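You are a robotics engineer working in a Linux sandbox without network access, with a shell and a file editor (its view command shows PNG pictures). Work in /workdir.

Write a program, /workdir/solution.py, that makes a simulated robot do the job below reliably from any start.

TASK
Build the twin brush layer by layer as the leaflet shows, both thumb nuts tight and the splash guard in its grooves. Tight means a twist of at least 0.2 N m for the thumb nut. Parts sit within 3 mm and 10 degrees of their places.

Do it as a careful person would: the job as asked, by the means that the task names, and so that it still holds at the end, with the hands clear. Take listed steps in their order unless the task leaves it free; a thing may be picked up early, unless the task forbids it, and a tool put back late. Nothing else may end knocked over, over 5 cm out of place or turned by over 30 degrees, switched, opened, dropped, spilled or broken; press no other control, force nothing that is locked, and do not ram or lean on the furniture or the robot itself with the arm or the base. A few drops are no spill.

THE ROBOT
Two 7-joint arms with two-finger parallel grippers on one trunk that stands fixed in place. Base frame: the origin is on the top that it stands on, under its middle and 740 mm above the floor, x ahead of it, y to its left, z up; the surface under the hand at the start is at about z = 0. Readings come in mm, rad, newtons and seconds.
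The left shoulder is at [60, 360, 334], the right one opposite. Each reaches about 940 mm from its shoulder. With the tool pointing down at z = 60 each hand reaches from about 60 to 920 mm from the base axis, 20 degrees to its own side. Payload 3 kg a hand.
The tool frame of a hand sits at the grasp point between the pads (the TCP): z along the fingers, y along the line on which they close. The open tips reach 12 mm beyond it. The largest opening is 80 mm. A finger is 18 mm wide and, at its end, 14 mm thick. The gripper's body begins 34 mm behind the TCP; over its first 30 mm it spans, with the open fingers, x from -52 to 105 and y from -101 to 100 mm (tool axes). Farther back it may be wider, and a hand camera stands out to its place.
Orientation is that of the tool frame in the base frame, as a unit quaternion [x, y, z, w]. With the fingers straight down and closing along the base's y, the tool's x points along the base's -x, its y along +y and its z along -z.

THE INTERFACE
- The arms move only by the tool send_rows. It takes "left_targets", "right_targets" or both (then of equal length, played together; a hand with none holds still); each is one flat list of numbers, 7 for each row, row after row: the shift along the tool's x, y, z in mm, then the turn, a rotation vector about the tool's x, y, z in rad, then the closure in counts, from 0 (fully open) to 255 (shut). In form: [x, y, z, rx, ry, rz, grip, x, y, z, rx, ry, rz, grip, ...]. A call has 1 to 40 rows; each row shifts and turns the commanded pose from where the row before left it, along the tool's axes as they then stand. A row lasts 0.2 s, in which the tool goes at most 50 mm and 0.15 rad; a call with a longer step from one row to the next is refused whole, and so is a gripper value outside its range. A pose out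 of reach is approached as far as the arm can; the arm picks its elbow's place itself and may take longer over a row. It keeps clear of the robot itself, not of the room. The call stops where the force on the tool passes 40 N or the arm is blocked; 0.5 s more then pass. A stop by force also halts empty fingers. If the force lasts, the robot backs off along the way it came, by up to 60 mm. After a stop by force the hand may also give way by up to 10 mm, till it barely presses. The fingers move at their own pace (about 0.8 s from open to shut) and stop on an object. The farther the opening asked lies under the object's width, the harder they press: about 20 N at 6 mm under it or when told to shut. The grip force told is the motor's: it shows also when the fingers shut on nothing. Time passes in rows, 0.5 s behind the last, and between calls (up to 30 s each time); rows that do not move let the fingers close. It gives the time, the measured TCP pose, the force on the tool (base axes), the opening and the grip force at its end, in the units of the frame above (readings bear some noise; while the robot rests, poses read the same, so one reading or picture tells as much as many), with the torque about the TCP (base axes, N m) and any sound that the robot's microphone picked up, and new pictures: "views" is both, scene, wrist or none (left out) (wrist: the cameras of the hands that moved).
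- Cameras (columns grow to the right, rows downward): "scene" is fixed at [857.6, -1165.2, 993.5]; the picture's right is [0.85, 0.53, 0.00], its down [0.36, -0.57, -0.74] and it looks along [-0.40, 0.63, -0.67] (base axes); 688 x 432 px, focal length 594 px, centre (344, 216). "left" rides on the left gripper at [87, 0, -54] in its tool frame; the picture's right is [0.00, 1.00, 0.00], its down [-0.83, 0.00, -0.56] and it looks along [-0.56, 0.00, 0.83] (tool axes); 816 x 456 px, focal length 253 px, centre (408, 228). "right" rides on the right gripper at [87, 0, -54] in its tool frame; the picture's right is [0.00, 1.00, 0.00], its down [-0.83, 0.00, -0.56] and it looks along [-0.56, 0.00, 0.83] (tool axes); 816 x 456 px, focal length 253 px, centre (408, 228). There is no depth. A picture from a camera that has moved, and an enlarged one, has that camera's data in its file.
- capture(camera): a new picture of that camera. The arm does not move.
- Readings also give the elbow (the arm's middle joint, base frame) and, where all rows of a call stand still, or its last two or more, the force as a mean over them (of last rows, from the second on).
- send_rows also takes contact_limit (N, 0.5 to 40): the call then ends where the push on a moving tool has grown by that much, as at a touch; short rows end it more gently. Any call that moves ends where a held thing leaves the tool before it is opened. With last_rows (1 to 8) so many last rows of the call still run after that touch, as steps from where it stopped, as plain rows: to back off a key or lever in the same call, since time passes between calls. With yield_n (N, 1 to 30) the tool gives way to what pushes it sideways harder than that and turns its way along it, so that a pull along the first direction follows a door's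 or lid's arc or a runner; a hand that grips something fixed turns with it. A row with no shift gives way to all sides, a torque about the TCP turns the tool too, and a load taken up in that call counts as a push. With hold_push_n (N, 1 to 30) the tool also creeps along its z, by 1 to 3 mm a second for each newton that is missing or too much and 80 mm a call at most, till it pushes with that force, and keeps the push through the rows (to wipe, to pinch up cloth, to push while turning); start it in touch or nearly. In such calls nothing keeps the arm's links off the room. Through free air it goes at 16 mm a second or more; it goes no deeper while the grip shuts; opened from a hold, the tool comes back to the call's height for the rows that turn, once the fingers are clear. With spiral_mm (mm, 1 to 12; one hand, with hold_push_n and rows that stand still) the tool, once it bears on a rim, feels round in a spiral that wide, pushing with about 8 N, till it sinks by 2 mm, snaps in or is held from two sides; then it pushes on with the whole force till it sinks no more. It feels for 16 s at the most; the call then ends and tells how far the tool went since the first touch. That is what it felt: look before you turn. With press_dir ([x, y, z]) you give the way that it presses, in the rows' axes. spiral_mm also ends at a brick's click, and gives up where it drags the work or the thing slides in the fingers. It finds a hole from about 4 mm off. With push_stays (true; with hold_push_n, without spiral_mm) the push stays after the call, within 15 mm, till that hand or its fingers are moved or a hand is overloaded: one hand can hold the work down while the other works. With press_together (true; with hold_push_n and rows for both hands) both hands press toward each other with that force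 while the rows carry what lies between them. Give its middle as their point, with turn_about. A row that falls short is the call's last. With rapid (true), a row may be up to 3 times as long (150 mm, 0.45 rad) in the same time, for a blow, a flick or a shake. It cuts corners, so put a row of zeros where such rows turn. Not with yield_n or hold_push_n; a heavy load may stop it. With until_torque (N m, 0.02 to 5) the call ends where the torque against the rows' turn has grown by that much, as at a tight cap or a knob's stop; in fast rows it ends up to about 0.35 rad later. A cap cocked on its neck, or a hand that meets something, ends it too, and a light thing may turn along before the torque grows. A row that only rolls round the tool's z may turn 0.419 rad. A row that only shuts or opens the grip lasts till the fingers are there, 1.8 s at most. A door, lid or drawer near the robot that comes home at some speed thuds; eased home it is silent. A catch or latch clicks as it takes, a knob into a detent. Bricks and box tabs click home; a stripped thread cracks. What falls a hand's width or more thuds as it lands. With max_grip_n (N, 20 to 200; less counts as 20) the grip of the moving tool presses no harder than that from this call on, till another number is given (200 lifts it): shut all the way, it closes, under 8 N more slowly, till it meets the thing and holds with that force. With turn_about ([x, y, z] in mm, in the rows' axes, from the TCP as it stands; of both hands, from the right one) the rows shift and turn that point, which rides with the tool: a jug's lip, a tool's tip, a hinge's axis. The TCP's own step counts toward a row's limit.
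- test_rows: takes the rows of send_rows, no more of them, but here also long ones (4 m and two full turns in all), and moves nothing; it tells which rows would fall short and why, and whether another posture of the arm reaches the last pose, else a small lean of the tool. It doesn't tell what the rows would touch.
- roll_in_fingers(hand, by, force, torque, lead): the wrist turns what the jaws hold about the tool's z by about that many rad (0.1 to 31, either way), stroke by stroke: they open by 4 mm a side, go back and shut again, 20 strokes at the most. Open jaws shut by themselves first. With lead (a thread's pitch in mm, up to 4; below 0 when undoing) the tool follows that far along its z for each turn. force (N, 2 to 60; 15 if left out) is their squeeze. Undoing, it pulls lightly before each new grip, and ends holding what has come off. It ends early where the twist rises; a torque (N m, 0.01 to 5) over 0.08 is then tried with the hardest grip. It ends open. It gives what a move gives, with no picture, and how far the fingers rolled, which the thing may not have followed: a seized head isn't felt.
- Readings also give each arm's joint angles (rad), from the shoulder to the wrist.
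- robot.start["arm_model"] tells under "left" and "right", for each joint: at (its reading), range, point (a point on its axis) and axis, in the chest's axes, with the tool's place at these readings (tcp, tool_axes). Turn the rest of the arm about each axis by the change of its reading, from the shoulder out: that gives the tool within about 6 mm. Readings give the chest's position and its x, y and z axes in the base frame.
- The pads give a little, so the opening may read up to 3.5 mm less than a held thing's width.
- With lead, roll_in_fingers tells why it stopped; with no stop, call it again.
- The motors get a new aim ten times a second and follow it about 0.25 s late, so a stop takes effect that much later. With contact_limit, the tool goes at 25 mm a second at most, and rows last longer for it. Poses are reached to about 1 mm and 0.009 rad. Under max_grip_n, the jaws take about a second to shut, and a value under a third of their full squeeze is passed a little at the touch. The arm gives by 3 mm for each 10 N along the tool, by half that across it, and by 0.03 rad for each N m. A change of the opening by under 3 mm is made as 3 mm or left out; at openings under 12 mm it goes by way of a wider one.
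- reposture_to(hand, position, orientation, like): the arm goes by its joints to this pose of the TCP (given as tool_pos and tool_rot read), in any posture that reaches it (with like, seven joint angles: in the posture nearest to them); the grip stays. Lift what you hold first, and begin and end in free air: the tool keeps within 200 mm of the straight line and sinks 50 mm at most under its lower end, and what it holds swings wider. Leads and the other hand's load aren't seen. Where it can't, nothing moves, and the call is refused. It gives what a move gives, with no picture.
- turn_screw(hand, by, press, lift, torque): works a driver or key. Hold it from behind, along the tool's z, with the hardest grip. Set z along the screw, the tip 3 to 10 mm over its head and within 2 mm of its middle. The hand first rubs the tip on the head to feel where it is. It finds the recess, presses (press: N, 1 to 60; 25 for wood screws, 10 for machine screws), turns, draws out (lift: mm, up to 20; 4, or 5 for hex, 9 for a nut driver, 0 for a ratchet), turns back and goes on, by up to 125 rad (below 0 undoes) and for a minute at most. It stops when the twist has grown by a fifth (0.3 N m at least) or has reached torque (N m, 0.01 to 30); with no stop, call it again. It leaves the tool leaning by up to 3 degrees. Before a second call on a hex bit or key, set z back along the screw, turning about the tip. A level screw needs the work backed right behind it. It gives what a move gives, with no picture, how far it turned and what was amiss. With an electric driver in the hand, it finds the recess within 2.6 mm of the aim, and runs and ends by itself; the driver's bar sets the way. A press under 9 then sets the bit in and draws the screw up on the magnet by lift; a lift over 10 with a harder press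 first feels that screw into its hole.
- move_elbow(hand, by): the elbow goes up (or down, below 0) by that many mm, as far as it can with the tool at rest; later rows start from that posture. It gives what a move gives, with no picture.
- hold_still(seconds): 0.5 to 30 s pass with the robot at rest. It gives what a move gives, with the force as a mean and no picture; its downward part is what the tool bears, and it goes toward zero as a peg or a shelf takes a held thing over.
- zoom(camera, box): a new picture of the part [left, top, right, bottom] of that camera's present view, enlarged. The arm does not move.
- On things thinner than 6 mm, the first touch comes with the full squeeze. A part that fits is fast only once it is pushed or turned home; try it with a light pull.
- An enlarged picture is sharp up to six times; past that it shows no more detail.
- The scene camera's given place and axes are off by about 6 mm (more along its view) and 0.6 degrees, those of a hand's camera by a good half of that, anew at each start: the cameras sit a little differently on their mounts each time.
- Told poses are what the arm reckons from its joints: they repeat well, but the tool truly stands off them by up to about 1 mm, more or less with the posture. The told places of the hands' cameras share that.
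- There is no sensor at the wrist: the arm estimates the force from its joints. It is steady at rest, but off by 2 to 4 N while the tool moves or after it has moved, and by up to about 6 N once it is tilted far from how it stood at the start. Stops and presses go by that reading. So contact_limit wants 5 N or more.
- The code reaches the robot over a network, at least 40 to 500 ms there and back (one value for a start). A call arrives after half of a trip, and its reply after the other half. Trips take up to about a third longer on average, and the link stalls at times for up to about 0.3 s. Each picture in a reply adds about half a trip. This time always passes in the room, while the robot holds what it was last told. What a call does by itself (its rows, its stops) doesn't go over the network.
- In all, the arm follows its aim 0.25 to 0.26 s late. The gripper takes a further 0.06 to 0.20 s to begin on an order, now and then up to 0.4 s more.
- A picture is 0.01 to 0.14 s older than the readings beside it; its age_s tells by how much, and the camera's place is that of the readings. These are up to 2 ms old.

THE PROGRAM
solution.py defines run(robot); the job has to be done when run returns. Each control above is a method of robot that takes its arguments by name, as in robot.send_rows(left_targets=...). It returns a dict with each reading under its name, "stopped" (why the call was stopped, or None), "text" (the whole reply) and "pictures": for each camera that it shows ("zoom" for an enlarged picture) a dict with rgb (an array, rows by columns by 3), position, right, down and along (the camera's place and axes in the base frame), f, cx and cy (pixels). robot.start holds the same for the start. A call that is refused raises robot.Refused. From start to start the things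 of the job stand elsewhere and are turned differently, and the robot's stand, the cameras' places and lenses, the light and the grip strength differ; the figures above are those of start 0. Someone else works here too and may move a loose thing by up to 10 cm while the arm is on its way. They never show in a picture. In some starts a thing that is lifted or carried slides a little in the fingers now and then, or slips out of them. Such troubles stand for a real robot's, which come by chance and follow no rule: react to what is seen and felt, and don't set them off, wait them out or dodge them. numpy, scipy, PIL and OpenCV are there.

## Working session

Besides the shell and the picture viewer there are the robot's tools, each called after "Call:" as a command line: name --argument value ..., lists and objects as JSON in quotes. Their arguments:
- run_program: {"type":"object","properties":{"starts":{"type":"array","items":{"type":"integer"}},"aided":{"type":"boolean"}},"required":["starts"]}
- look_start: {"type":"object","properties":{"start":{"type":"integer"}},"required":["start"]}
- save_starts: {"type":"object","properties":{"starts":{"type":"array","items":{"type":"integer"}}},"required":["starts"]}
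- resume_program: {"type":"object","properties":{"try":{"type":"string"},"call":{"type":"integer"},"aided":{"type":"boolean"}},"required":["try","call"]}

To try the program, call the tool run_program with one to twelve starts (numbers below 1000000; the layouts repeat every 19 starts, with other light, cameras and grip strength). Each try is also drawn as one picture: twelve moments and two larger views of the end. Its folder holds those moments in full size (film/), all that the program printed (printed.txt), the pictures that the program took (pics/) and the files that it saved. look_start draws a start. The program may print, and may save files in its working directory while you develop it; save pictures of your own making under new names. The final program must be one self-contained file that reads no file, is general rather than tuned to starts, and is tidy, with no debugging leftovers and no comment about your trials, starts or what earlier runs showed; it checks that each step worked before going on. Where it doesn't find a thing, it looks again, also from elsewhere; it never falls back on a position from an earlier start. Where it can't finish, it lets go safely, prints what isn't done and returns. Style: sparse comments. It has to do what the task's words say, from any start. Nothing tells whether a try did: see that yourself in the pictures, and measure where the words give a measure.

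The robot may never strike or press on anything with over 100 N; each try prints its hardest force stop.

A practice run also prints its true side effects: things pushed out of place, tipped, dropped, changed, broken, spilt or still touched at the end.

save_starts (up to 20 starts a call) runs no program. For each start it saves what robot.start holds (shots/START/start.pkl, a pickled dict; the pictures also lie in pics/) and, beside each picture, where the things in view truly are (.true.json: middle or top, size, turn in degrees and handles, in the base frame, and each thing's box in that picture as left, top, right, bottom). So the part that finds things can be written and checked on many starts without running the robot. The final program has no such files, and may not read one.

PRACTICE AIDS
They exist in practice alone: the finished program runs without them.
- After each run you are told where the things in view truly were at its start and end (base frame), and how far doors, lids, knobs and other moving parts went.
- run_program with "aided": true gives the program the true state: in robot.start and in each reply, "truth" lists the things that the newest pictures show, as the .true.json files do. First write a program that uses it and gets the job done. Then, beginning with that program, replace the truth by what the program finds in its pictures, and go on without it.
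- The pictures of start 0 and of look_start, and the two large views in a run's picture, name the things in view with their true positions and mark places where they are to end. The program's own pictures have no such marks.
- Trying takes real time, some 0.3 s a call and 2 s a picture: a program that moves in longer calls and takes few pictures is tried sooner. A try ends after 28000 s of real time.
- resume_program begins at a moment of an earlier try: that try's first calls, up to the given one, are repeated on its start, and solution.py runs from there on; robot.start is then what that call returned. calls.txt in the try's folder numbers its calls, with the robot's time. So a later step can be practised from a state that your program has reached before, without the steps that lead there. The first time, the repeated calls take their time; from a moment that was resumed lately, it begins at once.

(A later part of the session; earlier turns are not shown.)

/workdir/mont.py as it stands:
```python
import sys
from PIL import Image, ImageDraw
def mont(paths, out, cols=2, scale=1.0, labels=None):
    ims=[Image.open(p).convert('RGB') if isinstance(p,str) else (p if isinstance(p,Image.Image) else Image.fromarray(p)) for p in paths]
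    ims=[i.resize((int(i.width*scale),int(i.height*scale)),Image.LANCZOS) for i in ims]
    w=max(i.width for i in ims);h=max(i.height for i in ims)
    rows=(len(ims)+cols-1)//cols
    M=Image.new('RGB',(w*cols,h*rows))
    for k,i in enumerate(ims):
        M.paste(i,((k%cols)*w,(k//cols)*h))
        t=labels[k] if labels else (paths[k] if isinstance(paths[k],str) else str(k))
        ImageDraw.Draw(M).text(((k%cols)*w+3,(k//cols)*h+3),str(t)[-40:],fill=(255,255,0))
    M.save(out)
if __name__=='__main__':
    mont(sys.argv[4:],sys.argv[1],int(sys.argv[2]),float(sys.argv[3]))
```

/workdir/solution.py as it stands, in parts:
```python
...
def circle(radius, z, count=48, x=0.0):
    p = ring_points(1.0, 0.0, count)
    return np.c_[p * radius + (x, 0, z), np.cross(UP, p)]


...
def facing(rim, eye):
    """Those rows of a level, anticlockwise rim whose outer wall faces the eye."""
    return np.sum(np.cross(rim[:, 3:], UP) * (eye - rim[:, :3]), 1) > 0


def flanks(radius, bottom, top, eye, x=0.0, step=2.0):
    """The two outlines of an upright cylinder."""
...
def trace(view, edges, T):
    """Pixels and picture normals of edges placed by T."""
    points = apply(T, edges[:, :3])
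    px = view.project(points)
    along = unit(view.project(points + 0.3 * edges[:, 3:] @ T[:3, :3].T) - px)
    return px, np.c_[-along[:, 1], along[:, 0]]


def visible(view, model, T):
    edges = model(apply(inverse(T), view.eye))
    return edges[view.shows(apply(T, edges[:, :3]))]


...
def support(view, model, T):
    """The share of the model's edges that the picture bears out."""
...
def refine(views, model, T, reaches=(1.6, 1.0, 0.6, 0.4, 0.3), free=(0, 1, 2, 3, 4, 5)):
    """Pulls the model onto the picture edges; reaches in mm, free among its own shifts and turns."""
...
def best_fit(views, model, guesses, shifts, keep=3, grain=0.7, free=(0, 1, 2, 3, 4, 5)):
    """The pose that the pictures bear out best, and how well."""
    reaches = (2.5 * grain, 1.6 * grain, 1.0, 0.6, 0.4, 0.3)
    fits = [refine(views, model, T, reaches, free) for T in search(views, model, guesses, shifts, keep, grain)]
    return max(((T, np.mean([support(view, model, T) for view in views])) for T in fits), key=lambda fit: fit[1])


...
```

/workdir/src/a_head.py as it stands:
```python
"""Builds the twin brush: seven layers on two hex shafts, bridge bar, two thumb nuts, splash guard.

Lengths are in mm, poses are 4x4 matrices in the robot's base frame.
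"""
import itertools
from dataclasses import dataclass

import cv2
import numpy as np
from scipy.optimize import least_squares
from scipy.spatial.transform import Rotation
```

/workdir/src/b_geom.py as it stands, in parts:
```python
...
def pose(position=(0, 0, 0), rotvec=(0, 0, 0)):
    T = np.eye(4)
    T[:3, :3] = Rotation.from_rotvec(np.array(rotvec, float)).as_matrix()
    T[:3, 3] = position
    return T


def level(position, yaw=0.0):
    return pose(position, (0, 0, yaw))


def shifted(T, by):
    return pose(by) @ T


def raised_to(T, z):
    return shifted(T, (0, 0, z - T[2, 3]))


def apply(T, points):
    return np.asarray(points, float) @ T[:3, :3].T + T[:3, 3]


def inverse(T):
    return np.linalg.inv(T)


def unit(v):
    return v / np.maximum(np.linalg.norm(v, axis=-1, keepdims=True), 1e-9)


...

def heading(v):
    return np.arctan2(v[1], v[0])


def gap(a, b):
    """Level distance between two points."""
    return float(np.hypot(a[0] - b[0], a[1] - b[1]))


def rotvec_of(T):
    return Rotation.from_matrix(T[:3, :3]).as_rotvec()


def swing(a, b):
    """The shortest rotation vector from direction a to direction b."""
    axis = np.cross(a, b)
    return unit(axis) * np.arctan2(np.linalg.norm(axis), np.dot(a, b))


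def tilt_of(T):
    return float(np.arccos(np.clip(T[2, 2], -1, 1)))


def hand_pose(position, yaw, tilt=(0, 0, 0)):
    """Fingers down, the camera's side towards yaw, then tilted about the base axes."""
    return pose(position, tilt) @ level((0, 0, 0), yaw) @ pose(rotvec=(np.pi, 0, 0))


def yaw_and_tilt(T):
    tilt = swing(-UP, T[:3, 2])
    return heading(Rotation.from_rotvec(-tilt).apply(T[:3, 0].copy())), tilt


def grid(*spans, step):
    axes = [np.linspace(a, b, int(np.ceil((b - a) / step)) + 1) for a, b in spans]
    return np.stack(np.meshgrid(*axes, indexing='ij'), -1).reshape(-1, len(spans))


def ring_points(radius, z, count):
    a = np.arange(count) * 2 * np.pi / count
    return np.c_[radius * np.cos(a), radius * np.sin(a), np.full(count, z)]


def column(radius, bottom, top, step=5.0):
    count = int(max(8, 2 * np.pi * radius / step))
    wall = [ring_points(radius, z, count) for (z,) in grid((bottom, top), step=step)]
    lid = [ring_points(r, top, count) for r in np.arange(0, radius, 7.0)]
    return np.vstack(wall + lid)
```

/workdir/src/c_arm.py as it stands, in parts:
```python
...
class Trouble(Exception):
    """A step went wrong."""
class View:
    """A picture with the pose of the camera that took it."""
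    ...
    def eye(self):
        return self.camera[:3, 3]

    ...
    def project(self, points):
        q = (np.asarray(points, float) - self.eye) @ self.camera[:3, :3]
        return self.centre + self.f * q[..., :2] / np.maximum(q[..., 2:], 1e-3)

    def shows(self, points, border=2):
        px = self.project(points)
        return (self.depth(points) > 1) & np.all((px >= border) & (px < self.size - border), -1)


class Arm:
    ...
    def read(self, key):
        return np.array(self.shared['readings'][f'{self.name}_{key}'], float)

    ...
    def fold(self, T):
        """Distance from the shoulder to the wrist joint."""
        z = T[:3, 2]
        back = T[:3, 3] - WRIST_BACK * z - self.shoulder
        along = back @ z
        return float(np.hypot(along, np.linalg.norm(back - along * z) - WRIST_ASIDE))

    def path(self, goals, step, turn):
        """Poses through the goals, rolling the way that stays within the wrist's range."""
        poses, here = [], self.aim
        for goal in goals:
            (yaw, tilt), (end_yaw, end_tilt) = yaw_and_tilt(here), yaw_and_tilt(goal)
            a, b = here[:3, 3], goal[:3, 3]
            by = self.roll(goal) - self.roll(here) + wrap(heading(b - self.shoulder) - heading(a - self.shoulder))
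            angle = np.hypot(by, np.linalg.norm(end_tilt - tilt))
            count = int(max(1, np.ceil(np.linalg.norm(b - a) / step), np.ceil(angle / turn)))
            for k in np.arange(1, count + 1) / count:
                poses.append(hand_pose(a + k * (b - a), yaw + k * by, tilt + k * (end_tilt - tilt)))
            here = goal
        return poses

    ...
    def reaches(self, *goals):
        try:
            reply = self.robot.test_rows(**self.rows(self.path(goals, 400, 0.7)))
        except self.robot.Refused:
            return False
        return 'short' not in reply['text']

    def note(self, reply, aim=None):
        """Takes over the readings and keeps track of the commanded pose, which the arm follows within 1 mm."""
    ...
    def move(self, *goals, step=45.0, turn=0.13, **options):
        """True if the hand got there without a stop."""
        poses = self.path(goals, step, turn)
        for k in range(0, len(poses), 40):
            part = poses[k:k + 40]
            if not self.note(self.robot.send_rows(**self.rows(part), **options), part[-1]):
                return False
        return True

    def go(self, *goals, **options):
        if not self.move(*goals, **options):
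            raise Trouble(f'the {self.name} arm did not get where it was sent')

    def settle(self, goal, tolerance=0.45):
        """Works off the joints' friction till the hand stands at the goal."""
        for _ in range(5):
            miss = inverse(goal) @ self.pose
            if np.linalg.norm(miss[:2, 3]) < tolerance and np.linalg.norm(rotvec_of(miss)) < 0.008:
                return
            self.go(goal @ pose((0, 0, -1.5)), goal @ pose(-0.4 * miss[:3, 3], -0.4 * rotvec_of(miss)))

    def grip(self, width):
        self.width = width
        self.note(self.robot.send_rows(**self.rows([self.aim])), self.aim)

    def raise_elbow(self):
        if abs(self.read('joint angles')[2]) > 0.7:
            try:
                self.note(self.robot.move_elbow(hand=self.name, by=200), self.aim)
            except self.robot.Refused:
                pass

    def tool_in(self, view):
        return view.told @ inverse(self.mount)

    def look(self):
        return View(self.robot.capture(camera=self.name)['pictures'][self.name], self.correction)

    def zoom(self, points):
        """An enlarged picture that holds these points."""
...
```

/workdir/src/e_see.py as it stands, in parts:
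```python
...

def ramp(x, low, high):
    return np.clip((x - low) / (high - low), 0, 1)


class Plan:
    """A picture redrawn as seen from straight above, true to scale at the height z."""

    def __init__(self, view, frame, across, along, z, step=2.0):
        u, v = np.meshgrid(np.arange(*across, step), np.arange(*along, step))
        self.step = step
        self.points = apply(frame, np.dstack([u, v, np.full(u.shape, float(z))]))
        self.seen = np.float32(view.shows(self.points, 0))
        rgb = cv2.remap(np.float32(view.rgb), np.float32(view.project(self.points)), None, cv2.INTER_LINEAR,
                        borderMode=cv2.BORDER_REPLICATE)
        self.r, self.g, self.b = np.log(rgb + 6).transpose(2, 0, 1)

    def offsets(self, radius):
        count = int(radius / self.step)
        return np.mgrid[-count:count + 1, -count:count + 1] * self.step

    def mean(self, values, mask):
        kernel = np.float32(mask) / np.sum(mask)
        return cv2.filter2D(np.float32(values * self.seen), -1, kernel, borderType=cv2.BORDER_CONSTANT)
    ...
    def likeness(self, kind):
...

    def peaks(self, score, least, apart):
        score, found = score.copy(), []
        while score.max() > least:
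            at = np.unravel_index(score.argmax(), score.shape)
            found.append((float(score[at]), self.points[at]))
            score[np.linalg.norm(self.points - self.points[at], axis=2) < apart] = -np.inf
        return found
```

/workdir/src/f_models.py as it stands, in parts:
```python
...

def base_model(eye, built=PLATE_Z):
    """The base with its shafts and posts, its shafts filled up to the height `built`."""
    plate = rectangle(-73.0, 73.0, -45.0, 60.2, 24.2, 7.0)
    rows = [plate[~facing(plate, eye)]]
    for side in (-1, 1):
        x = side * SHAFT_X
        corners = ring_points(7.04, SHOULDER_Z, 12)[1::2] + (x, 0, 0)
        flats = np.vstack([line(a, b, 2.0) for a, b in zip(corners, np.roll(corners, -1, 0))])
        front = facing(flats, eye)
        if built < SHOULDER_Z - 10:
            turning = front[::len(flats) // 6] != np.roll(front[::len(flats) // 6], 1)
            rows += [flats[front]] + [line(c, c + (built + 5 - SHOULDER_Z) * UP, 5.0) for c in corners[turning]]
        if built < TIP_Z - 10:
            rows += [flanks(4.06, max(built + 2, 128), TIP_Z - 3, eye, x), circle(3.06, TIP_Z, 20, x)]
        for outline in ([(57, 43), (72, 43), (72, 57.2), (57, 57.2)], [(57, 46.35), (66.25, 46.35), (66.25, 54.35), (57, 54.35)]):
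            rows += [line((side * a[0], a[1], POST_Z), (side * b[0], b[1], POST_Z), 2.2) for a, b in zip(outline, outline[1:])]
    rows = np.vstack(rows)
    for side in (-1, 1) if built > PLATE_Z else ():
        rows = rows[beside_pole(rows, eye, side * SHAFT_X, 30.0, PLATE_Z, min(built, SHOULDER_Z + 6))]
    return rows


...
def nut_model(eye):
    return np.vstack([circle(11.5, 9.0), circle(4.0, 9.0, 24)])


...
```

```bash
cd /workdir; python3 - <<'E'
s=open('src/f_models.py').read()
s=s.replace('''    return np.vstack([circle(11.5, 9.0), circle(4.0, 9.0, 24)])
''','''    near = facing(circle(13.1, 0), eye)
    rims = [circle(13.1, z)[near] for z in (8.15, -1.9)]
    return np.vstack([circle(12.0, 9.05), circle(4.32, 9.0, 32), *rims, flanks(13.1, -1, 6, eye, step=1.5)])
''')
s=s.replace('''def base_model(eye, built=PLATE_Z):
    """The base with its shafts and posts, its shafts filled up to the height `built`."""''','''def base_model(eye, built=PLATE_Z):
    """The base with its shafts and posts, the shafts being covered up to the height `built`."""''')
open('src/f_models.py','w').write(s)

s=open('src/e_see.py').read()
s=s.replace('''    """A picture redrawn as seen from straight above, true to scale at the height z."""

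    def __init__(self, view, frame, across, along, z, step=2.0):
        u, v = np.meshgrid(np.arange(*across, step), np.arange(*along, step))
        self.step = step
        self.points = apply(frame, np.dstack([u, v, np.full(u.shape, float(z))]))
        self.seen = np.float32(view.shows(self.points, 0))
        rgb = cv2.remap(np.float32(view.rgb), np.float32(view.project(self.points)), None, cv2.INTER_LINEAR,
                        borderMode=cv2.BORDER_REPLICATE)
''','''    """A picture redrawn as seen from straight above, on a lattice of points."""

    def __init__(self, view, points):
        self.step = gap(points[0, 0], points[0, 1])
        self.seen = view.shows(points, 0)
        self.steep = self.seen & (unit(points - view.eye)[..., 2] < -0.55)
        rgb = cv2.remap(np.float32(view.rgb), np.float32(view.project(points)), None, cv2.INTER_LINEAR,
                        borderMode=cv2.BORDER_REPLICATE)
''')
a=s.index('    def peaks(')
s=s[:a].rstrip()+'''


def lattice(across, along, z, step):
    u, v = np.meshgrid(np.arange(*across, step), np.arange(*along, step))
    return np.dstack([u, v, np.full(u.shape, float(z))])


def peaks(points, score, least, apart):
    """The places where the score is highest, best first."""
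    score, found = score.copy(), []
    while score.max() > least:
        found.append(points[np.unravel_index(score.argmax(), score.shape)])
        score[np.linalg.norm(points - found[-1], axis=2) < apart] = -np.inf
    return found


'''
open('src/e_see.py','w').write(s)
E
cat > src/a_const.py <<'E'

UP = np.array([0.0, 0.0, 1.0])

FULL_OPENING = 80.0
WRIST_BACK, WRIST_ASIDE = 207.0, 88.0
TRAVEL_Z = 200.0
STAND_OFF = 70.0

# The kit, in the axes of its base: x from the left shaft to the right one, y towards the guard, z from the table.
SHAFT_X, PLATE_Z, SHOULDER_Z, TIP_Z = 26.0, 25.0, 117.8, 145.9
POST_Z, GROOVE_Y = 50.45, 50.3
BOARD_X, BOARD_Y, BOARD_Z = (-420.0, 420.0), (-150.0, 170.0), 9.0
LAYER = 14.0
BAR_HALF = np.array([42.0, 13.0, 4.5])
GUARD_HALF = np.array([65.5, 2.0, 50.0])
THREAD_LEAD = 1.25
NUT_TORQUE = 0.3
E
cat > src/g_kinds.py <<'E'
# ---------------------------------------------------------------- kinds of things

@dataclass(frozen=True)
class Kind:
    name: str
    count: int
    model: object
    half: tuple
    turns: int           # in how many turns about its axis it fits; 0 for any
    grip_z: float        # height of the grasp point over its middle
    least_colour: float

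    @property
    def round(self):
        return self.turns != 2

    @property
    def width(self):
        return 2 * self.half[1]

    def corners(self, margin=0.0):
        x, y, z = self.half
        return grid((-x - margin, x + margin), (-y - margin, y + margin), (-z, z), step=1000)

    def skin(self):
        x, y, z = self.half
        return column(x, -z, z) if self.round else grid((-x, x), (-y, y), (-z, z), step=6.0)


BLUE = Kind('blue ring', 4, ring_model, (29.0, 29.0, 7.0), 6, 7.0, 0.35)
YELLOW = Kind('yellow ring', 3, ring_model, (29.0, 29.0, 7.0), 6, 7.0, 0.35)
SPACER = Kind('spacer', 7, spacer_model, (17.5, 17.5, 7.0), 6, 7.0, 0.38)
BAR = Kind('bridge bar', 1, bar_model, tuple(BAR_HALF), 2, 9.5, 0.25)
NUT = Kind('thumb nut', 2, nut_model, (13.0, 13.0, 9.0), 0, 8.0, 0.4)
GUARD = Kind('splash guard', 1, guard_model, tuple(GUARD_HALF), 2, 48.0, 0.45)

# The leaflet: what goes on the left and on the right shaft, from the bottom up.
LAYERS = [(BLUE, SPACER), (SPACER, YELLOW)] * 3 + [(BLUE, SPACER)]


@dataclass(eq=False)
class Thing:
    kind: Kind
    pose: np.ndarray

    @property
    def place(self):
        return self.pose[:3, 3]


def identify(views, kind, middle, within):
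    """Fits a thing that lies near this place in any turn, flat or leaning."""
    if kind.round:
        tilts = [(0, 0, 0), *ring_points(0.35, 0, 6)]
        yaws, grain = np.radians((0, 15, 30, 45)) if kind.turns else [0], 0.7
    else:
        tilts, yaws, grain = [(0, 0, 0)], np.radians(np.arange(0, 180, 3)), 1.6
    guesses = [pose(middle, tilt) @ level((0, 0, 0), yaw) for tilt in tilts for yaw in yaws]
    return best_fit(views, kind.model, guesses, grid((-within, within), (-within, within), (0, 0), step=1.2 * grain), 4, grain)


E
cat > src/h_room.py <<'E'
# ---------------------------------------------------------------- keeping clear

class Hand:
    """Boxes round the hand in the tool's axes, mirrored in y, each with the room that it needs."""

    def __init__(self, opening, between=0.0, sweep=0.0, load=None):
        inner, outer = between / 2, opening / 2
        rows = [(-9, inner, -8, 9, outer + 14, 12, 2.5), (-10, inner, -20, 10, outer + 21, -8, 3),
                (-11, inner, -34, 11, outer + 28, -20, 3), (-24, 0, -112, 24, 102, -34, 5),
                (-53, 0, -112, -24, 19, -46, 5), (24, 0, -112, 80, 14, -70, 5), (73, 0, -112, 113, 24, -50, 5),
                (-50, 0, -160, 50, 95, -112, 8), (-145, 0, -290, 145, 145, -160, 8)]
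        if load is not None:
            corners = apply(load.pose, load.kind.corners())
            rows.append((*corners.min(0), *corners.max(0), 3))
        rows = np.array(rows, float)
        self.low, self.high, self.need = rows[:, :3] - sweep * UP, rows[:, 3:6], rows[:, 6]
        self.corners = np.array([[(x, side * high[1], high[2]) for x in (low[0], high[0]) for side in (-1, 1)]
                                 for low, high in zip(self.low, self.high)])
        self.soles = grid((-9, 9), (inner, outer + 14), (12, 12), step=9)
        self.soles = np.vstack([self.soles, self.soles * (1, -1, 1)])

    def gaps(self, T, points):
        """Each box's distance from the nearest of the points."""
        q = (points - T[:3, 3]) @ T[:3, :3]
        q[:, 1] = np.abs(q[:, 1])
        q = q[np.all((q > self.low.min(0) - 40) & (q < self.high.max(0) + 40), 1)]
        beyond = np.maximum(np.maximum(self.low[:, None] - q, q - self.high[:, None]), 0)
        return np.sqrt(np.min(np.sum(beyond ** 2, 2), 1, initial=1600.0))

    def room(self, T, points):
        """The smallest gap as a multiple of what is needed there."""
        body = apply(T, self.corners[3:])[..., 2].min() - BOARD_Z
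        return min(np.min(self.gaps(T, points) / self.need), body / 6)

    def leeway(self, T, points):
        """The smallest gap in mm to tall things and to the height that loose parts reach."""
        return min(self.gaps(T, points).min(), apply(T, self.corners)[..., 2].min() - 35)


class Bench:
    """What is known of the work place."""

    def __init__(self):
        self.base = None
        self.loose = []
        self.fitted = []

    @property
    def built(self):
        return max([PLATE_Z] + [part.pose[2, 3] + part.kind.half[2] for part in self.fitted if part.kind is not GUARD])

    def ground(self, points, margin=0.0):
        x, y, _ = np.moveaxis(apply(inverse(self.base), points), -1, 0)
        inside = [(low - margin < value) & (value < high + margin) for value, (low, high) in ((x, BOARD_X), (y, BOARD_Y))]
        return BOARD_Z * (inside[0] & inside[1])

    def obstacles(self, but=None):
        own = [grid((-84, 84), (-56, 71), (PLATE_Z, PLATE_Z), step=7)]
        for side in (-1, 1):
            own += [column(7, PLATE_Z, SHOULDER_Z) + (side * SHAFT_X, 0, 0), column(4, SHOULDER_Z, TIP_Z) + (side * SHAFT_X, 0, 0),
                    grid((57, 72), (43, 57), (PLATE_Z, POST_Z), step=7) * (side, 1, 1),
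                    grid((16, 24), (-120, -80), (16, 16), step=8) * (side, 1, 1)]
        leaflet = grid((-245, 240), (BOARD_Y[1] + 15,) * 2, (0, 275), step=14)
        leaflet[:, 1] += 0.6 * leaflet[:, 2]
        own += [leaflet, grid((-600, 600), (360, 360), (0, 250), step=25), grid((-600, 600), (360, 560), (250, 250), step=25)]
        own += [apply(part.pose, part.kind.skin()) for part in self.fitted]
        points = [apply(self.base, np.vstack(own)), column(52, 0, 115, 10), column(32, 115, 600, 12)]
        for thing in self.loose:
            if thing is not but:
                points.append(apply(thing.pose, thing.kind.skin()))
                if thing.kind is GUARD:
                    points.append(apply(thing.pose, grid((-41, 41), (-12, 12), (-30, -30), step=6)))
        return np.vstack(points)


def backed(T, by):
    return T @ pose((0, 0, -by))


def routes(arm, goal, hand, points, hub):
    """Ways to the goal that keep clear of things, shortest first."""
    height = TRAVEL_Z + hand.high[:, 2].max() - 12
    points = points[points[:, 2] > 35]

    def exits(T):
        rise = height - T[2, 3]
        if rise < 5:
            return [[]]
        return [[], [raised_to(T, height)]] + ([[backed(T, rise / -T[2, 2])]] if T[2, 2] > -0.98 else [])

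    def length(way):
        return sum(np.linalg.norm(b[:3, 3] - a[:3, 3]) for a, b in zip([arm.aim] + way, way))

    ways = [out + via + back + [goal] for out in exits(arm.aim) for via in ([], [raised_to(hub, height)]) for back in exits(goal)]
    enough = min(20.0, hand.leeway(arm.aim, points) - 1, hand.leeway(goal, points) - 1)
    for way in sorted(ways, key=length):
        if all(arm.suits(T) and hand.leeway(T, points) >= enough for T in arm.path(way, 20, 0.15)):
            yield way


def grasps(arm, thing, bench, points):
    """Hand poses that grip the thing across its width with room round them, best first."""
    kind, normal = thing.kind, thing.pose[:3, 2]
    hand = Hand(kind.width + 12, kind.width - 6, STAND_OFF)
    frame = pose(thing.place, swing(UP, normal)) if kind.round else thing.pose
    found = []
    for yaw in np.arange(0, 2 * np.pi, np.pi / 12 if kind.round else np.pi):
        for lean in np.radians((0, 12, -12, 24, -24, 35, -35, 45, -45)):
            T = frame @ hand_pose((0, 0, kind.grip_z + 12 * np.cos(lean) + 9 * abs(np.sin(lean)) - 12), yaw) @ pose(rotvec=(0, lean, 0))
            soles = apply(T, hand.soles)
            lift = max(0.0, np.max(bench.ground(soles, 3.0) + 1.8 - soles[:, 2])) / normal[2]
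            T = shifted(T, lift * normal)
            if lift > 5 or T[2, 2] > -0.6 or not (arm.suits(T) and arm.suits(backed(T, STAND_OFF))):
                continue
            room = hand.room(T, points)
            if room >= 1:
                awkward = (10 if kind is NUT else 3) * abs(lean) + 0.2 * lift + arm.strain(T) + arm.strain(backed(T, STAND_OFF))
                found.append((min(room, 3.5) - awkward - 0.25 * arm.turn_to(T), T))
    return [T for _, T in sorted(found, key=lambda f: -f[0])]


E
python3 - <<'E'
s=open('/workdir/src/c_arm.py').read()
s=s.replace('''    def path(self, goals''','''    def suits(self, T):
        return abs(self.roll(T)) < 2.8 and 190 < self.fold(T) < 730

    def strain(self, T):
        """How near the pose brings the wrist or the elbow to its stop."""
        return ramp(abs(self.roll(T)), 2.2, 2.8) + ramp(self.fold(T), 250, 190) + ramp(self.fold(T), 670, 730)

    def turn_to(self, T):
        return np.hypot(self.roll(T) - self.roll(self.aim), np.linalg.norm(yaw_and_tilt(T)[1] - yaw_and_tilt(self.aim)[1]))

    def path(self, goals''')
s=s.replace('''        poses = self.path(goals, step, turn)
        for k in''','''        poses = self.path([goal for goal in goals for _ in range(2)], step, turn)[:-1]
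        for k in''')
open('/workdir/src/c_arm.py','w').write(s)
s=open('/workdir/src/e_see.py').read()
r='''def ramp(x, low, high):
    return np.clip((x - low) / (high - low), 0, 1)


'''
open('/workdir/src/e_see.py','w').write(s.replace(r,''))
s=open('/workdir/src/b_geom.py').read()
open('/workdir/src/b_geom.py','w').write(s.replace('def heading(v):',r+'def heading(v):'))
E
cat > src/i_job.py <<'E'
# ---------------------------------------------------------------- the job

class Lost(Trouble):
    """A thing is not where it was thought to be."""


class Job:
    # Where the hand looks over the board from: x, y, z and the camera's side, in the axes of the kit.
    LOOKOUTS = ([(330, -40, 330, 180), (60, -60, 330, 180), (-60, -20, 330, 0), (-280, 150, 330, 0)],
                [(-330, 20, 300, 270), (-120, 130, 330, 270), (120, 60, 330, 270), (330, -120, 330, 270), (90, -160, 380, 330)])

    def __init__(self, robot):
        shared = {'readings': robot.start}
        self.robot, self.bench = robot, Bench()
        self.right, self.left = Arm(robot, 'right', shared), Arm(robot, 'left', shared)
        self.arm = self.right
        self.held = None  # its pose is in the tool's axes

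    # ------------------------------------------------------------ getting about

    def over(self, x, y, z, yaw):
        return self.bench.base @ hand_pose((x, y, z), np.radians(yaw))

    @property
    def hub(self):
        place = apply(self.bench.base, (0, 0, TRAVEL_Z))
        return hand_pose(place, heading(place - self.arm.shoulder) + np.pi + self.arm.easy_roll)

    def route(self, goal, *then):
        """A clear way to the goal that the arm can follow and go on from, or None."""
        hand = Hand(max(self.arm.opening, self.arm.width), load=self.held)
        ways = itertools.islice(routes(self.arm, goal, hand, self.bench.obstacles(), self.hub), 3)
        return next((way for way in ways if self.arm.reaches(*way, *then)), None)

    def follow(self, *goals, **options):
        arrived = self.arm.move(*goals, **options)
        self.check_hold()
        if not arrived:
            raise Trouble(f'the {self.arm.name} arm did not get where it was sent')

    def travel(self, goal):
        way = self.route(goal)
        if way is None:
            raise Trouble(f'the {self.arm.name} arm found no clear way')
        self.follow(*way)

    def check_hold(self):
        if self.held and self.arm.opening < max(self.held.kind.width - 5, 0.4 * self.held.kind.width):
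            name, self.held = self.held.kind.name, None
            raise Lost(f'the {name} left the fingers')

    def park(self, arm):
        side = 1 if arm is self.left else -1
        arm.go(raised_to(arm.aim, max(arm.aim[2, 3], 400)))
        spot = (280, 260, 420) if arm is self.left else (200, -760, 400)
        arm.go(hand_pose(spot, heading(spot - arm.shoulder) + np.pi))

    # ------------------------------------------------------------ looking

    def base_view(self):
        corners = [grid((-85, 85), (-55, 70), (20, 20), step=200), grid((-35, 35), (-8, 8), (150, 150), step=200)]
        return self.arm.zoom(apply(self.bench.base, np.vstack(corners)))

    def find_base(self):
        points = lattice((100, 900), (-800, 400), PLATE_Z, 4.0)
        for position, yaw in (((380, -330, 400), 200), ((330, -80, 400), 225), ((330, -560, 400), 160)):
            self.arm.go(hand_pose(position, np.radians(yaw)))
            plan = Plan(self.arm.look(), points)
            for spot in peaks(points, plan.likeness('base') * plan.steep, 0.15, 120)[:3]:
                view = self.arm.zoom(spot + grid((-110, 110), (-110, 110), (0, 100), step=300))
                guesses = [level(spot * (1, 1, 0), a) for a in np.radians(np.arange(0, 360, 3))]
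                shifts = grid((-32, 32), (-32, 32), (0, 0), step=2.0)
                base, quality = best_fit([view], base_model, guesses, shifts, 6, 1.8, (0, 1, 2, 5))
                if quality > 0.5:
                    self.bench.base = raised_to(base, 0.0)
                    return
        raise Trouble('the base was not found')

    def calibrate(self):
        """Looks at the base from three sides and works out how the camera really sits on the hand."""
        arm, base = self.arm, self.bench.base
        anchors = np.array([(x, y, z) for x in (-45, 45) for y, z in ((0, TIP_Z), (0, 70), (GROOVE_Y, POST_Z))])
        guesses = [base @ level((0, 0, z), a) for a in (-0.03, 0, 0.03) for z in (-6, 0, 6)]
        sights = []
        for roll in np.radians((110, 0, -110, -55, 55)) * np.sign(arm.easy_roll):
            arm.go(raised_to(self.hub, 215) @ level((0, 0, 0), -roll))
            view = self.base_view()
            T, quality = best_fit([view], partial(base_model, built=self.bench.built), guesses,
                                  grid((-12, 12), (-12, 12), (0, 0), step=1.0), 3, 0.9)
            if quality > 0.45:
                sights.append((view.told, apply(inverse(view.camera) @ T, anchors)))
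            if len(sights) == 3:
                break
        else:
            raise Trouble('the base could not be measured')

        def misses(x):
            rows = [x[:3] / (3, 3, 6), x[3:6] / 0.007]
            for told, seen in sights:
                due = apply(inverse(told @ pose(x[:3], x[3:6])) @ level((*x[6:8], 0), x[8]), anchors)
                rows.append((seen[:, :2] - due[:, :2] / due[:, 2:] * seen[:, 2:]).ravel() / 0.3)
            return np.concatenate(rows)

        x = least_squares(misses, np.r_[np.zeros(6), base[:2, 3], heading(base[:3, 0])], x_scale='jac').x
        arm.correction, self.bench.base = pose(x[:3], x[3:6]), level((*x[6:8], 0), x[8])
        arm.calibrated = True
        log('calibrated', x[:3], np.degrees(x[3:6]), x[6:8], np.degrees(x[8]))  # dev

    def measure_base(self):
        """Takes the base's place anew from where the hand stands."""
        model = partial(base_model, built=self.bench.built)
        base, quality = best_fit([self.base_view()], model, [self.bench.base], grid((-4, 4), (-4, 4), (0, 0), step=0.8), 1, free=(0, 1, 5))
        log('base', quality, (inverse(self.bench.base) @ base)[:2, 3], np.degrees(heading(base[:3, 0])))  # dev
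        if quality > 0.45:
            self.bench.base = base

    def survey(self, wanted):
        """Looks over the bench for the loose things, from more places if none of the wanted kind shows."""
        views = []
        for lookouts in self.LOOKOUTS:
            for lookout in lookouts:
                way = self.route(self.over(*lookout))
                if way:
                    self.follow(*way)
                    views.append(self.arm.look())
            keep('survey', views, base=self.bench.base, fitted=[(t.kind.name, t.pose) for t in self.bench.fitted])  # dev
            self.bench.loose = spot_things(views, self.bench)
            log('survey', [(t.kind.name[:3], *t.place.round().astype(int).tolist()) for t in self.bench.loose])  # dev
            if any(thing.kind is wanted for thing in self.bench.loose):
                return
        raise Trouble(f'no {wanted.name} was found')

    def examine(self, thing, within):
        """Measures a loose thing from where the hand stands."""
        view = self.arm.zoom(apply(thing.pose, thing.kind.corners(within + 4)))
        T, quality = identify([view], thing.kind, thing.place, within)
        keep('examine', [view], kind=thing.kind.name, guess=thing.pose, T=T, quality=quality)  # dev
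        log('examine', thing.kind.name, quality, T[:3, 3], np.degrees(tilt_of(T)))  # dev
        if quality < 0.5:
            raise Lost(f'the {thing.kind.name} is no longer where it was seen')
        thing.pose = T

    def in_hand(self, kind, H):
        """Where a thing is between the fingers, in the tool's axes, and how well it was seen."""
        arm = self.arm
        view = arm.zoom(apply(arm.pose @ H, kind.corners(6)))
        tool = arm.tool_in(view)
        T = refine([view], kind.model, tool @ H)
        quality = support(view, kind.model, T)
        if quality < 0.6:
            turns = [level((0, 0, 0), a) for a in ((0, -0.26, 0.26, 0.52) if kind.turns == 6 else (0,))]
            guesses = [tool @ pose(rotvec=(0, pitch, 0)) @ H @ turn for pitch in np.radians(np.arange(-24, 25, 6)) for turn in turns]
            shifts = grid((-8, 8), (-3, 3), (-3, 9), step=1.0) @ tool[:3, :3].T
            T, quality = max((T, quality), best_fit([view], kind.model, guesses, shifts, 4), key=lambda fit: fit[1])
        keep('in_hand', [view], kind=kind.name, guess=tool @ H, T=T, quality=quality, tool=tool)  # dev
        seen = inverse(tool) @ T
        if not kind.turns:
            seen = pose(seen[:3, 3], swing(H[:3, 2], seen[:3, 2])) @ shifted(H, -H[:3, 3])
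        log('in hand', kind.name, quality, seen[:3, 3], 'change', (seen - H)[:3, 3], np.degrees(rotvec_of(seen @ inverse(H))))  # dev
        return seen, quality

    # ------------------------------------------------------------ taking and putting down

    def plan_grasp(self, thing):
        """The best grasp that the arm can reach and the way to its stand-off, or None."""
        for T in grasps(self.arm, thing, self.bench, self.bench.obstacles(thing))[:25]:
            way = self.route(backed(T, STAND_OFF), T)
            if way:
                return T, way
        return None

    def take(self, thing, plan):
        arm, kind = self.arm, thing.kind
        arm.width = min(kind.width + 12, FULL_OPENING)
        for within in (16, 6, 6):
            grasp, way = plan
            self.follow(*way)
            self.examine(thing, within)
            plan = self.plan_grasp(thing)
            if plan is None:
                raise Trouble(f'the {kind.name} cannot be gripped where it lies')
            if arm.turn_to(plan[0]) < 0.3 and len(plan[1]) == 1:
                break
        grasp, way = plan
        log('grasp', grasp[:3, 3], 'roll', np.degrees(arm.roll(grasp)), 'tilt', 180 - np.degrees(tilt_of(grasp)), 'rel', 180 - np.degrees(tilt_of(inverse(grasp) @ thing.pose)), 'fold', arm.fold(grasp), 'room', Hand(kind.width + 12, kind.width - 6, STAND_OFF).room(grasp, self.bench.obstacles(thing)))  # dev
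        self.follow(*way, backed(grasp, 38))
        arrived = arm.move(grasp, step=6, contact_limit=8)
        H, quality = self.in_hand(kind, inverse(arm.pose) @ thing.pose)
        miss = inverse(grasp) @ (arm.pose @ H - thing.pose)
        if not arrived or quality < 0.45 or np.linalg.norm(miss[:3, 3]) > 4:
            arm.go(backed(arm.aim, STAND_OFF))
            raise Lost(f'the {kind.name} was not between the fingers')
        arm.grip(max(kind.width - 12, 0))
        self.bench.loose.remove(thing)
        self.held = Thing(kind, shifted(H, (0, -H[1, 3], 0)))
        log('gripped', arm.opening, arm.read('finger_force'))  # dev
        arm.move(shifted(arm.aim, 12 * UP), backed(shifted(arm.aim, 12 * UP), STAND_OFF - 12), step=20)
        self.check_hold()

    def fetch(self, kind):
        """Ends with a thing of this kind in the hand."""
        if not any(thing.kind is kind for thing in self.bench.loose):
            self.survey(kind)
        for thing in [thing for thing in self.bench.loose if thing.kind is kind]:
            plan = self.plan_grasp(thing)
            if plan:
                return self.take(thing, plan)
            log('NO PLAN', thing.kind.name, thing.place)  # dev
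        raise Trouble(f'no {kind.name} can be gripped')

    def release(self):
        kind, self.held = self.held.kind, None
        self.arm.grip(min(kind.width + 10, FULL_OPENING))

    # ------------------------------------------------------------ fitting

    def plan_fitting(self, seat, entry_z, highest):
        """Chooses the held thing's turn and the height to let it go at; gives that pose of the thing and the way there."""
        arm, kind, H = self.arm, self.held.kind, self.held.pose
        hand, points = Hand(kind.width + 10, kind.width - 2, 30), self.bench.obstacles()
        options = []
        for yaw in np.arange(0, 2 * np.pi, 2 * np.pi / (kind.turns or 12)):
            for z in np.arange(seat[2, 3], highest + 0.1, 2.0):
                target = raised_to(seat, z) @ level((0, 0, 0), yaw)
                T = self.bench.base @ target @ inverse(H)
                if z > 100 - 30 * (kind is GUARD) and arm.suits(T) and hand.room(T, points) > 0.55:
                    room = hand.room(shifted(T, 10 * UP), points)
                    options.append((min(room, 3) - 0.1 * z - 0.25 * arm.turn_to(T) - arm.strain(T), target, T))
                    break
        for _, target, T in sorted(options, key=lambda option: -option[0]):
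            way = self.route(shifted(T, (entry_z - target[2, 3]) * UP), T)
            if way:
                return target, way
        raise Trouble(f'the {kind.name} cannot be fitted as it is held')

    def tool_for(self, target):
        return self.bench.base @ target @ inverse(self.held.pose)

    def line_up(self, target):
        """Measures the held thing and brings it to the target, which is in the axes of the kit."""
        for _ in range(3):
            H, quality = self.in_hand(self.held.kind, self.held.pose)
            if quality < 0.4:
                raise Trouble(f'the {self.held.kind.name} does not sit well in the fingers')
            change = inverse(self.held.pose) @ H
            self.held.pose = H
            self.follow(self.tool_for(target), step=10)
            if np.linalg.norm(change[:3, 3]) < 2.5 and np.linalg.norm(rotvec_of(change)) < 0.1:
                return

    def lower(self, target, limit=8.0):
        """Lowers the held thing till it is at the target or meets something; tells how far above it is left."""
        goal = self.tool_for(target)
        self.arm.move(goal, step=4, contact_limit=limit)
        self.check_hold()
        log('lowered', (self.arm.pose - goal)[:3, 3], self.arm.read('ft_force'), self.arm.shared['readings']['stopped'] is not None)  # dev
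        return self.arm.pose[2, 3] - goal[2, 3]

    def stack(self, seat):
        """Threads the held ring, spacer or bar onto the shafts and lets it slide home."""
        kind = self.held.kind
        entry_z = TIP_Z + kind.half[2] + 8
        target, way = self.plan_fitting(seat, entry_z, max(seat[2, 3], SHOULDER_Z + 1))
        self.follow(*way)
        for twist in (0, 0, 0.1, -0.1, 0.2, -0.2):
            turned = target @ level((0, 0, 0), twist * (kind is not BAR))
            self.line_up(raised_to(turned, entry_z))
            if self.lower(turned) < 2.5:
                break
            self.follow(self.tool_for(raised_to(turned, entry_z)), step=10)
        else:
            raise Trouble(f'the {kind.name} does not go onto the shaft')
        self.release()
        self.follow(shifted(self.arm.aim, 50 * UP), raised_to(self.arm.aim, TRAVEL_Z))
        self.bench.fitted.append(Thing(kind, raised_to(target, seat[2, 3])))
        keep('stacked', [self.base_view()], kind=kind.name, seat=self.bench.base @ self.bench.fitted[-1].pose)  # dev

    def screw_on(self, seat):
        entry_z = TIP_Z + NUT.half[2] + 5
        target, way = self.plan_fitting(raised_to(seat, entry_z - 8), entry_z, entry_z)
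        self.follow(*way)
        self.line_up(raised_to(target, entry_z))
        self.arm.settle(self.tool_for(raised_to(target, entry_z)))
        self.lower(raised_to(target, entry_z - 12), 5.0)
        for _ in range(5):
            reply = self.robot.roll_in_fingers(hand=self.arm.name, by=31, force=15, torque=NUT_TORQUE, lead=THREAD_LEAD)
            self.arm.note(reply)
            log('roll', self.arm.pose[:3, 3], reply['text'][:400], sorted(reply) if _ == 0 else '')  # dev
            keep('rolled', [self.arm.zoom(apply(self.bench.base @ raised_to(seat, 148), NUT.corners(20)))])  # dev
        self.release()
        self.follow(raised_to(self.arm.aim, TRAVEL_Z))
        self.bench.fitted.append(Thing(NUT, seat))

    def slot_in(self, seat):
        entry_z = POST_Z + GUARD_HALF[2] + 6
        target, way = self.plan_fitting(seat, entry_z, seat[2, 3] + 6)
        self.follow(*way)
        self.line_up(raised_to(target, entry_z))
        self.arm.settle(self.tool_for(raised_to(target, entry_z)))
        keep('guard', [self.arm.look()])  # dev
        self.lower(shifted(target, -2 * UP))
        self.release()
        self.follow(raised_to(self.arm.aim, TRAVEL_Z))
        self.bench.fitted.append(Thing(GUARD, seat))

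    def steps(self):
        """Each part's kind, its seat in the axes of the kit, and how it gets there."""
        steps = [(kind, level((side * SHAFT_X, 0, PLATE_Z + LAYER * (k + 0.5)), np.pi / 2), self.stack)
                 for k, layer in enumerate(LAYERS) for side, kind in zip((-1, 1), layer)]
        top = PLATE_Z + LAYER * len(LAYERS)
        steps.append((BAR, level((0, 0, top + BAR_HALF[2])), self.stack))
        steps += [(NUT, level((side * SHAFT_X, 0, top + 2 * BAR_HALF[2] + NUT.half[2])), self.screw_on) for side in (-1, 1)]
        return steps + [(GUARD, level((0, GROOVE_Y, PLATE_Z + GUARD_HALF[2])), self.slot_in)]

    def build(self):
        self.park(self.left)
        self.right.go(raised_to(self.right.aim, 400))
        self.find_base()
        self.calibrate()
        for kind, seat, fit in self.steps()[FIRST:]:
            for _ in range(4):
                try:
                    log('STEP', kind.name, seat[:3, 3], self.arm.shared['readings']['time'])  # dev
                    self.fetch(kind)
                    fit(seat)
                    self.arm.raise_elbow()
                    self.measure_base()
                    break
                except Lost as trouble:
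                    print(trouble)
                    self.arm.grip(FULL_OPENING)
                    self.survey(kind)
        self.travel(raised_to(self.hub, 330))


def run(robot):
    try:  # dev
        Job(robot).build()
    finally:  # dev
        dump()  # dev
E
cat >> src/g_kinds.py <<'E'
def spot_things(views, bench):
    """The loose things that these pictures show, of each kind the most distinct first."""
    local = lattice((-520, 540), (-340, 200), 0, 2.0)
    floor = apply(bench.base, local)
    floor[..., 2] = bench.ground(floor)
    tops = floor + 13 * UP
    plans = [Plan(view, tops) for view in views]
    free = (np.abs(local[..., 0]) > 80) | (np.abs(local[..., 1] - 8) > 60)
    things = []
    for kind in (BLUE, YELLOW, BAR, NUT, SPACER):
        score = np.max([plan.likeness(kind.name) * plan.steep for plan in plans], 0) * free
        for thing in things:
            score[np.linalg.norm(tops - thing.place, axis=2) < thing.kind.half[1] + 0.6 * kind.half[1]] = 0
        missing = kind.count - sum(part.kind is kind for part in bench.fitted)
        for top in peaks(tops, score, kind.least_colour, 1.7 * kind.half[0])[:missing]:
            things.append(Thing(kind, pose(top + (kind.half[2] - 13 + 7 * (kind is BAR)) * UP)))
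            if kind is BAR:
                things[-1].pose = fit_from_afar(views, BAR, things[-1].place)
    ridges = raised_to(np.eye(4), BOARD_Z + 2 * GUARD_HALF[2])
    ridges = apply(ridges @ bench.base, local)
    plans = [Plan(view, ridges) for view in views]
    agreed = np.sort([plan.likeness(GUARD.name) * plan.seen for plan in plans], 0)[-2] * free
    for top in peaks(ridges, agreed, GUARD.least_colour, 100)[:1]:
        things.append(Thing(GUARD, fit_from_afar(views, GUARD, top - GUARD_HALF[2] * UP)))
    return things


def fit_from_afar(views, kind, middle):
    nearest = sorted((view for view in views if view.shows(middle, 20)), key=lambda view: gap(view.eye, middle))[:2]
    guesses = [level(middle, yaw) for yaw in np.radians(np.arange(0, 180, 3))]
    return best_fit(nearest, kind.model, guesses, grid((-24, 24), (-24, 24), (0, 0), step=2.0), 4, 2.0, (0, 1, 5))[0]


E
cat > src/dev_log.py <<'E'
import pickle as _pickle
_kept = []
_file = None
def _fmt(x):
    if isinstance(x, np.ndarray): return '[' + ' '.join('%.1f' % v for v in x.ravel()) + ']'
    if isinstance(x, (float, np.floating)): return '%.2f' % x
    return str(x)
def log(*a):
    global _file
    _file = _file or open('log.txt', 'w')
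    print(*map(_fmt, a), file=_file, flush=True)
def keep(tag, views, **more):
    pack = lambda v: {**{k: x for k, x in v.__dict__.items() if k not in ('toned', 'rgb')}, 'jpg': cv2.imencode('.jpg', v.rgb, [cv2.IMWRITE_JPEG_QUALITY, 97, cv2.IMWRITE_JPEG_SAMPLING_FACTOR, cv2.IMWRITE_JPEG_SAMPLING_FACTOR_444])[1]}
    _kept.append(dict(tag=tag, views=[pack(v) for v in views], **more))
def dump():
    _pickle.dump(_kept, open('kept.pkl', 'wb'))
E
sed -i 's/^from dataclasses import dataclass$/from dataclasses import dataclass\nfrom functools import partial/' src/a_head.py
cat > build.py <<'E'
import sys,re
P=['a_head','a_const','b_geom','c_arm','d_fit','e_see','f_models','g_kinds','h_room','i_job']
def text(dev,extra=''):
    T=[open(f'/workdir/src/{p}.py').read() for p in P]
    if dev: return T[0]+open('/workdir/src/dev_log.py').read()+''.join(T[1:])+'\n'+extra+'\n'
    return ''.join(l for l in ''.join(T).splitlines(True) if not l.rstrip().endswith('# dev'))
if __name__=='__main__':
    open('/workdir/solution.py','w').write(text(sys.argv[1]=='dev','\n'.join(sys.argv[2:])))
E
cat > ev.py <<'E'
import glob,pickle,sys,os,cv2,numpy as np,build
from mont import mont
exec(compile(build.text(True,'FIRST=0'),'core','exec'),globals())
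def log(*a): pass
def V(d):
    v=View.__new__(View); v.__dict__.update(d)
    if 'jpg' in d: v.rgb=cv2.imdecode(d['jpg'],1)
    return v
def kept(pat):
    for f in sorted(glob.glob(f'/workdir/runs/{pat}/kept.pkl')): yield f.split('/')[-2],pickle.load(open(f,'rb'))
K={k.name:k for k in(BLUE,YELLOW,SPACER,BAR,NUT,GUARD)}
def overlay(v,model,T,col=(255,0,0),k=1):
    im=cv2.resize(v.rgb,None,fx=k,fy=k,interpolation=cv2.INTER_CUBIC)
    for p in (trace(v,visible(v,model,T),T)[0]+.5)*k-.5: cv2.circle(im,(int(round(p[0]*16)),int(round(p[1]*16))),18,col,-1,cv2.LINE_AA,4)
    return im
E
cat > s.py <<'E'
from ev import *
import time
for f in sorted(glob.glob('runs/011*/s1.pkl')):
    d=pickle.load(open(f,'rb')); b=Bench(); b.base=d['base']; t=time.time()
    th=spot_things([V(e['view']) for e in d['log'] if e['tag']=='survey'],b); o=[]
    for x in th:
        c=[gap(q['centre'],x.place) for q in d['truth'] if q['name'].split()[-1]==x.kind.name.split()[-1] and q['name'][:3]==x.kind.name[:3]]
        o.append(x.kind.name[:2]+('%.0f'%min(c) if c else str(x.place.round())))
    print(f[5:17],len(th),' '.join(o),round(time.time()-t,1))
E
python3 s.py
```

```text
011_start0/s 18 bl2 bl2 bl2 bl2 ye0 ye0 ye2 br1 th[179.  26.  18.] th[ 712. -448.   18.] sp3 sp3 sp2 sp1 sp2 sp2 sp3 sp1 2.8
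011_start10/ 18 bl0 bl1 bl0 bl1 ye2 ye2 ye3 br1 th[160.  75.   9.] th[ 737. -327.   18.] sp1 sp3 sp3 sp2 sp3 sp2 sp3 sp1 2.9
011_start12/ 17 bl7 bl5 bl5 bl1 ye3 ye2 br2 th[ 681. -530.   18.] th[163. -21.  18.] sp2 sp2 sp4 sp5 sp4 sp2 sp2 sp2 2.8
011_start3/s 18 bl2 bl1 bl3 bl2 ye1 ye2 ye3 br1 th[178.  69.  18.] th[ 710. -412.   18.] sp0 sp1 sp2 sp3 sp2 sp3 sp3 sp2 2.9
011_start7/s 18 bl2 bl1 bl1 bl2 ye1 ye1 ye1 br1 th[ 689. -437.   18.] th[118.  30.  18.] sp1 sp1 sp1 sp3 sp1 sp2 sp1 sp1 2.7
011_start8/s 17 bl1 bl3 bl3 bl2 ye1 ye2 ye1 br1 th[223.  44.  18.] th[ 727. -351.   18.] sp2 sp1 sp2 sp2 sp1 sp4 sp3 2.1
```

```bash
cd /workdir; cat > s.py <<'E'
from ev import *
ims=[]
for n in (12,8):
    d=pickle.load(open(f'runs/011_start{n}/s1.pkl','rb')); B=d['base']; vs=[V(e['view']) for e in d['log'] if e['tag']=='survey']
    for t in d['truth']:
        if t['name'][:3] in(('yel',) if n==12 else ('spl',)):
            c=np.array(t['centre']); pts=apply(level(c*(1,1,0),-np.pi/4),lattice((-90,90),(-70,70),c[2]+(5 if n==12 else 50),2.))
            P=[Plan(v,pts) for v in vs]
            print(n,t['name'],c,[round(float((p.likeness(t['name'])*p.seen)[32:39,42:49].max()),2) for p in P],[int(p.steep[35,45]) for p in P])
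            ims+=[cv2.resize(np.uint8(np.clip(np.exp(np.dstack([p.r,p.g,p.b]))-6,0,255)*p.seen[...,None]),None,fx=3,fy=3) for p in P]
mont(ims,'v/a.png',4,1)
E
python3 s.py
```

```text
12 yellow brush ring [ 408. -488.    7.] [0.0, 0.26, 0.0, 0.0] [0, 1, 0, 0]
12 yellow brush ring [ 539. -329.   16.] [0.0, 0.27, 0.0, 0.0] [0, 1, 0, 0]
12 yellow brush ring [ 246. -379.    7.] [0.0, 0.25, 0.23, 0.0] [0, 1, 1, 0]
8 splash guard [283.  35.  59.] [0.0, 0.0, 0.89, 0.21] [0, 0, 1, 1]
```

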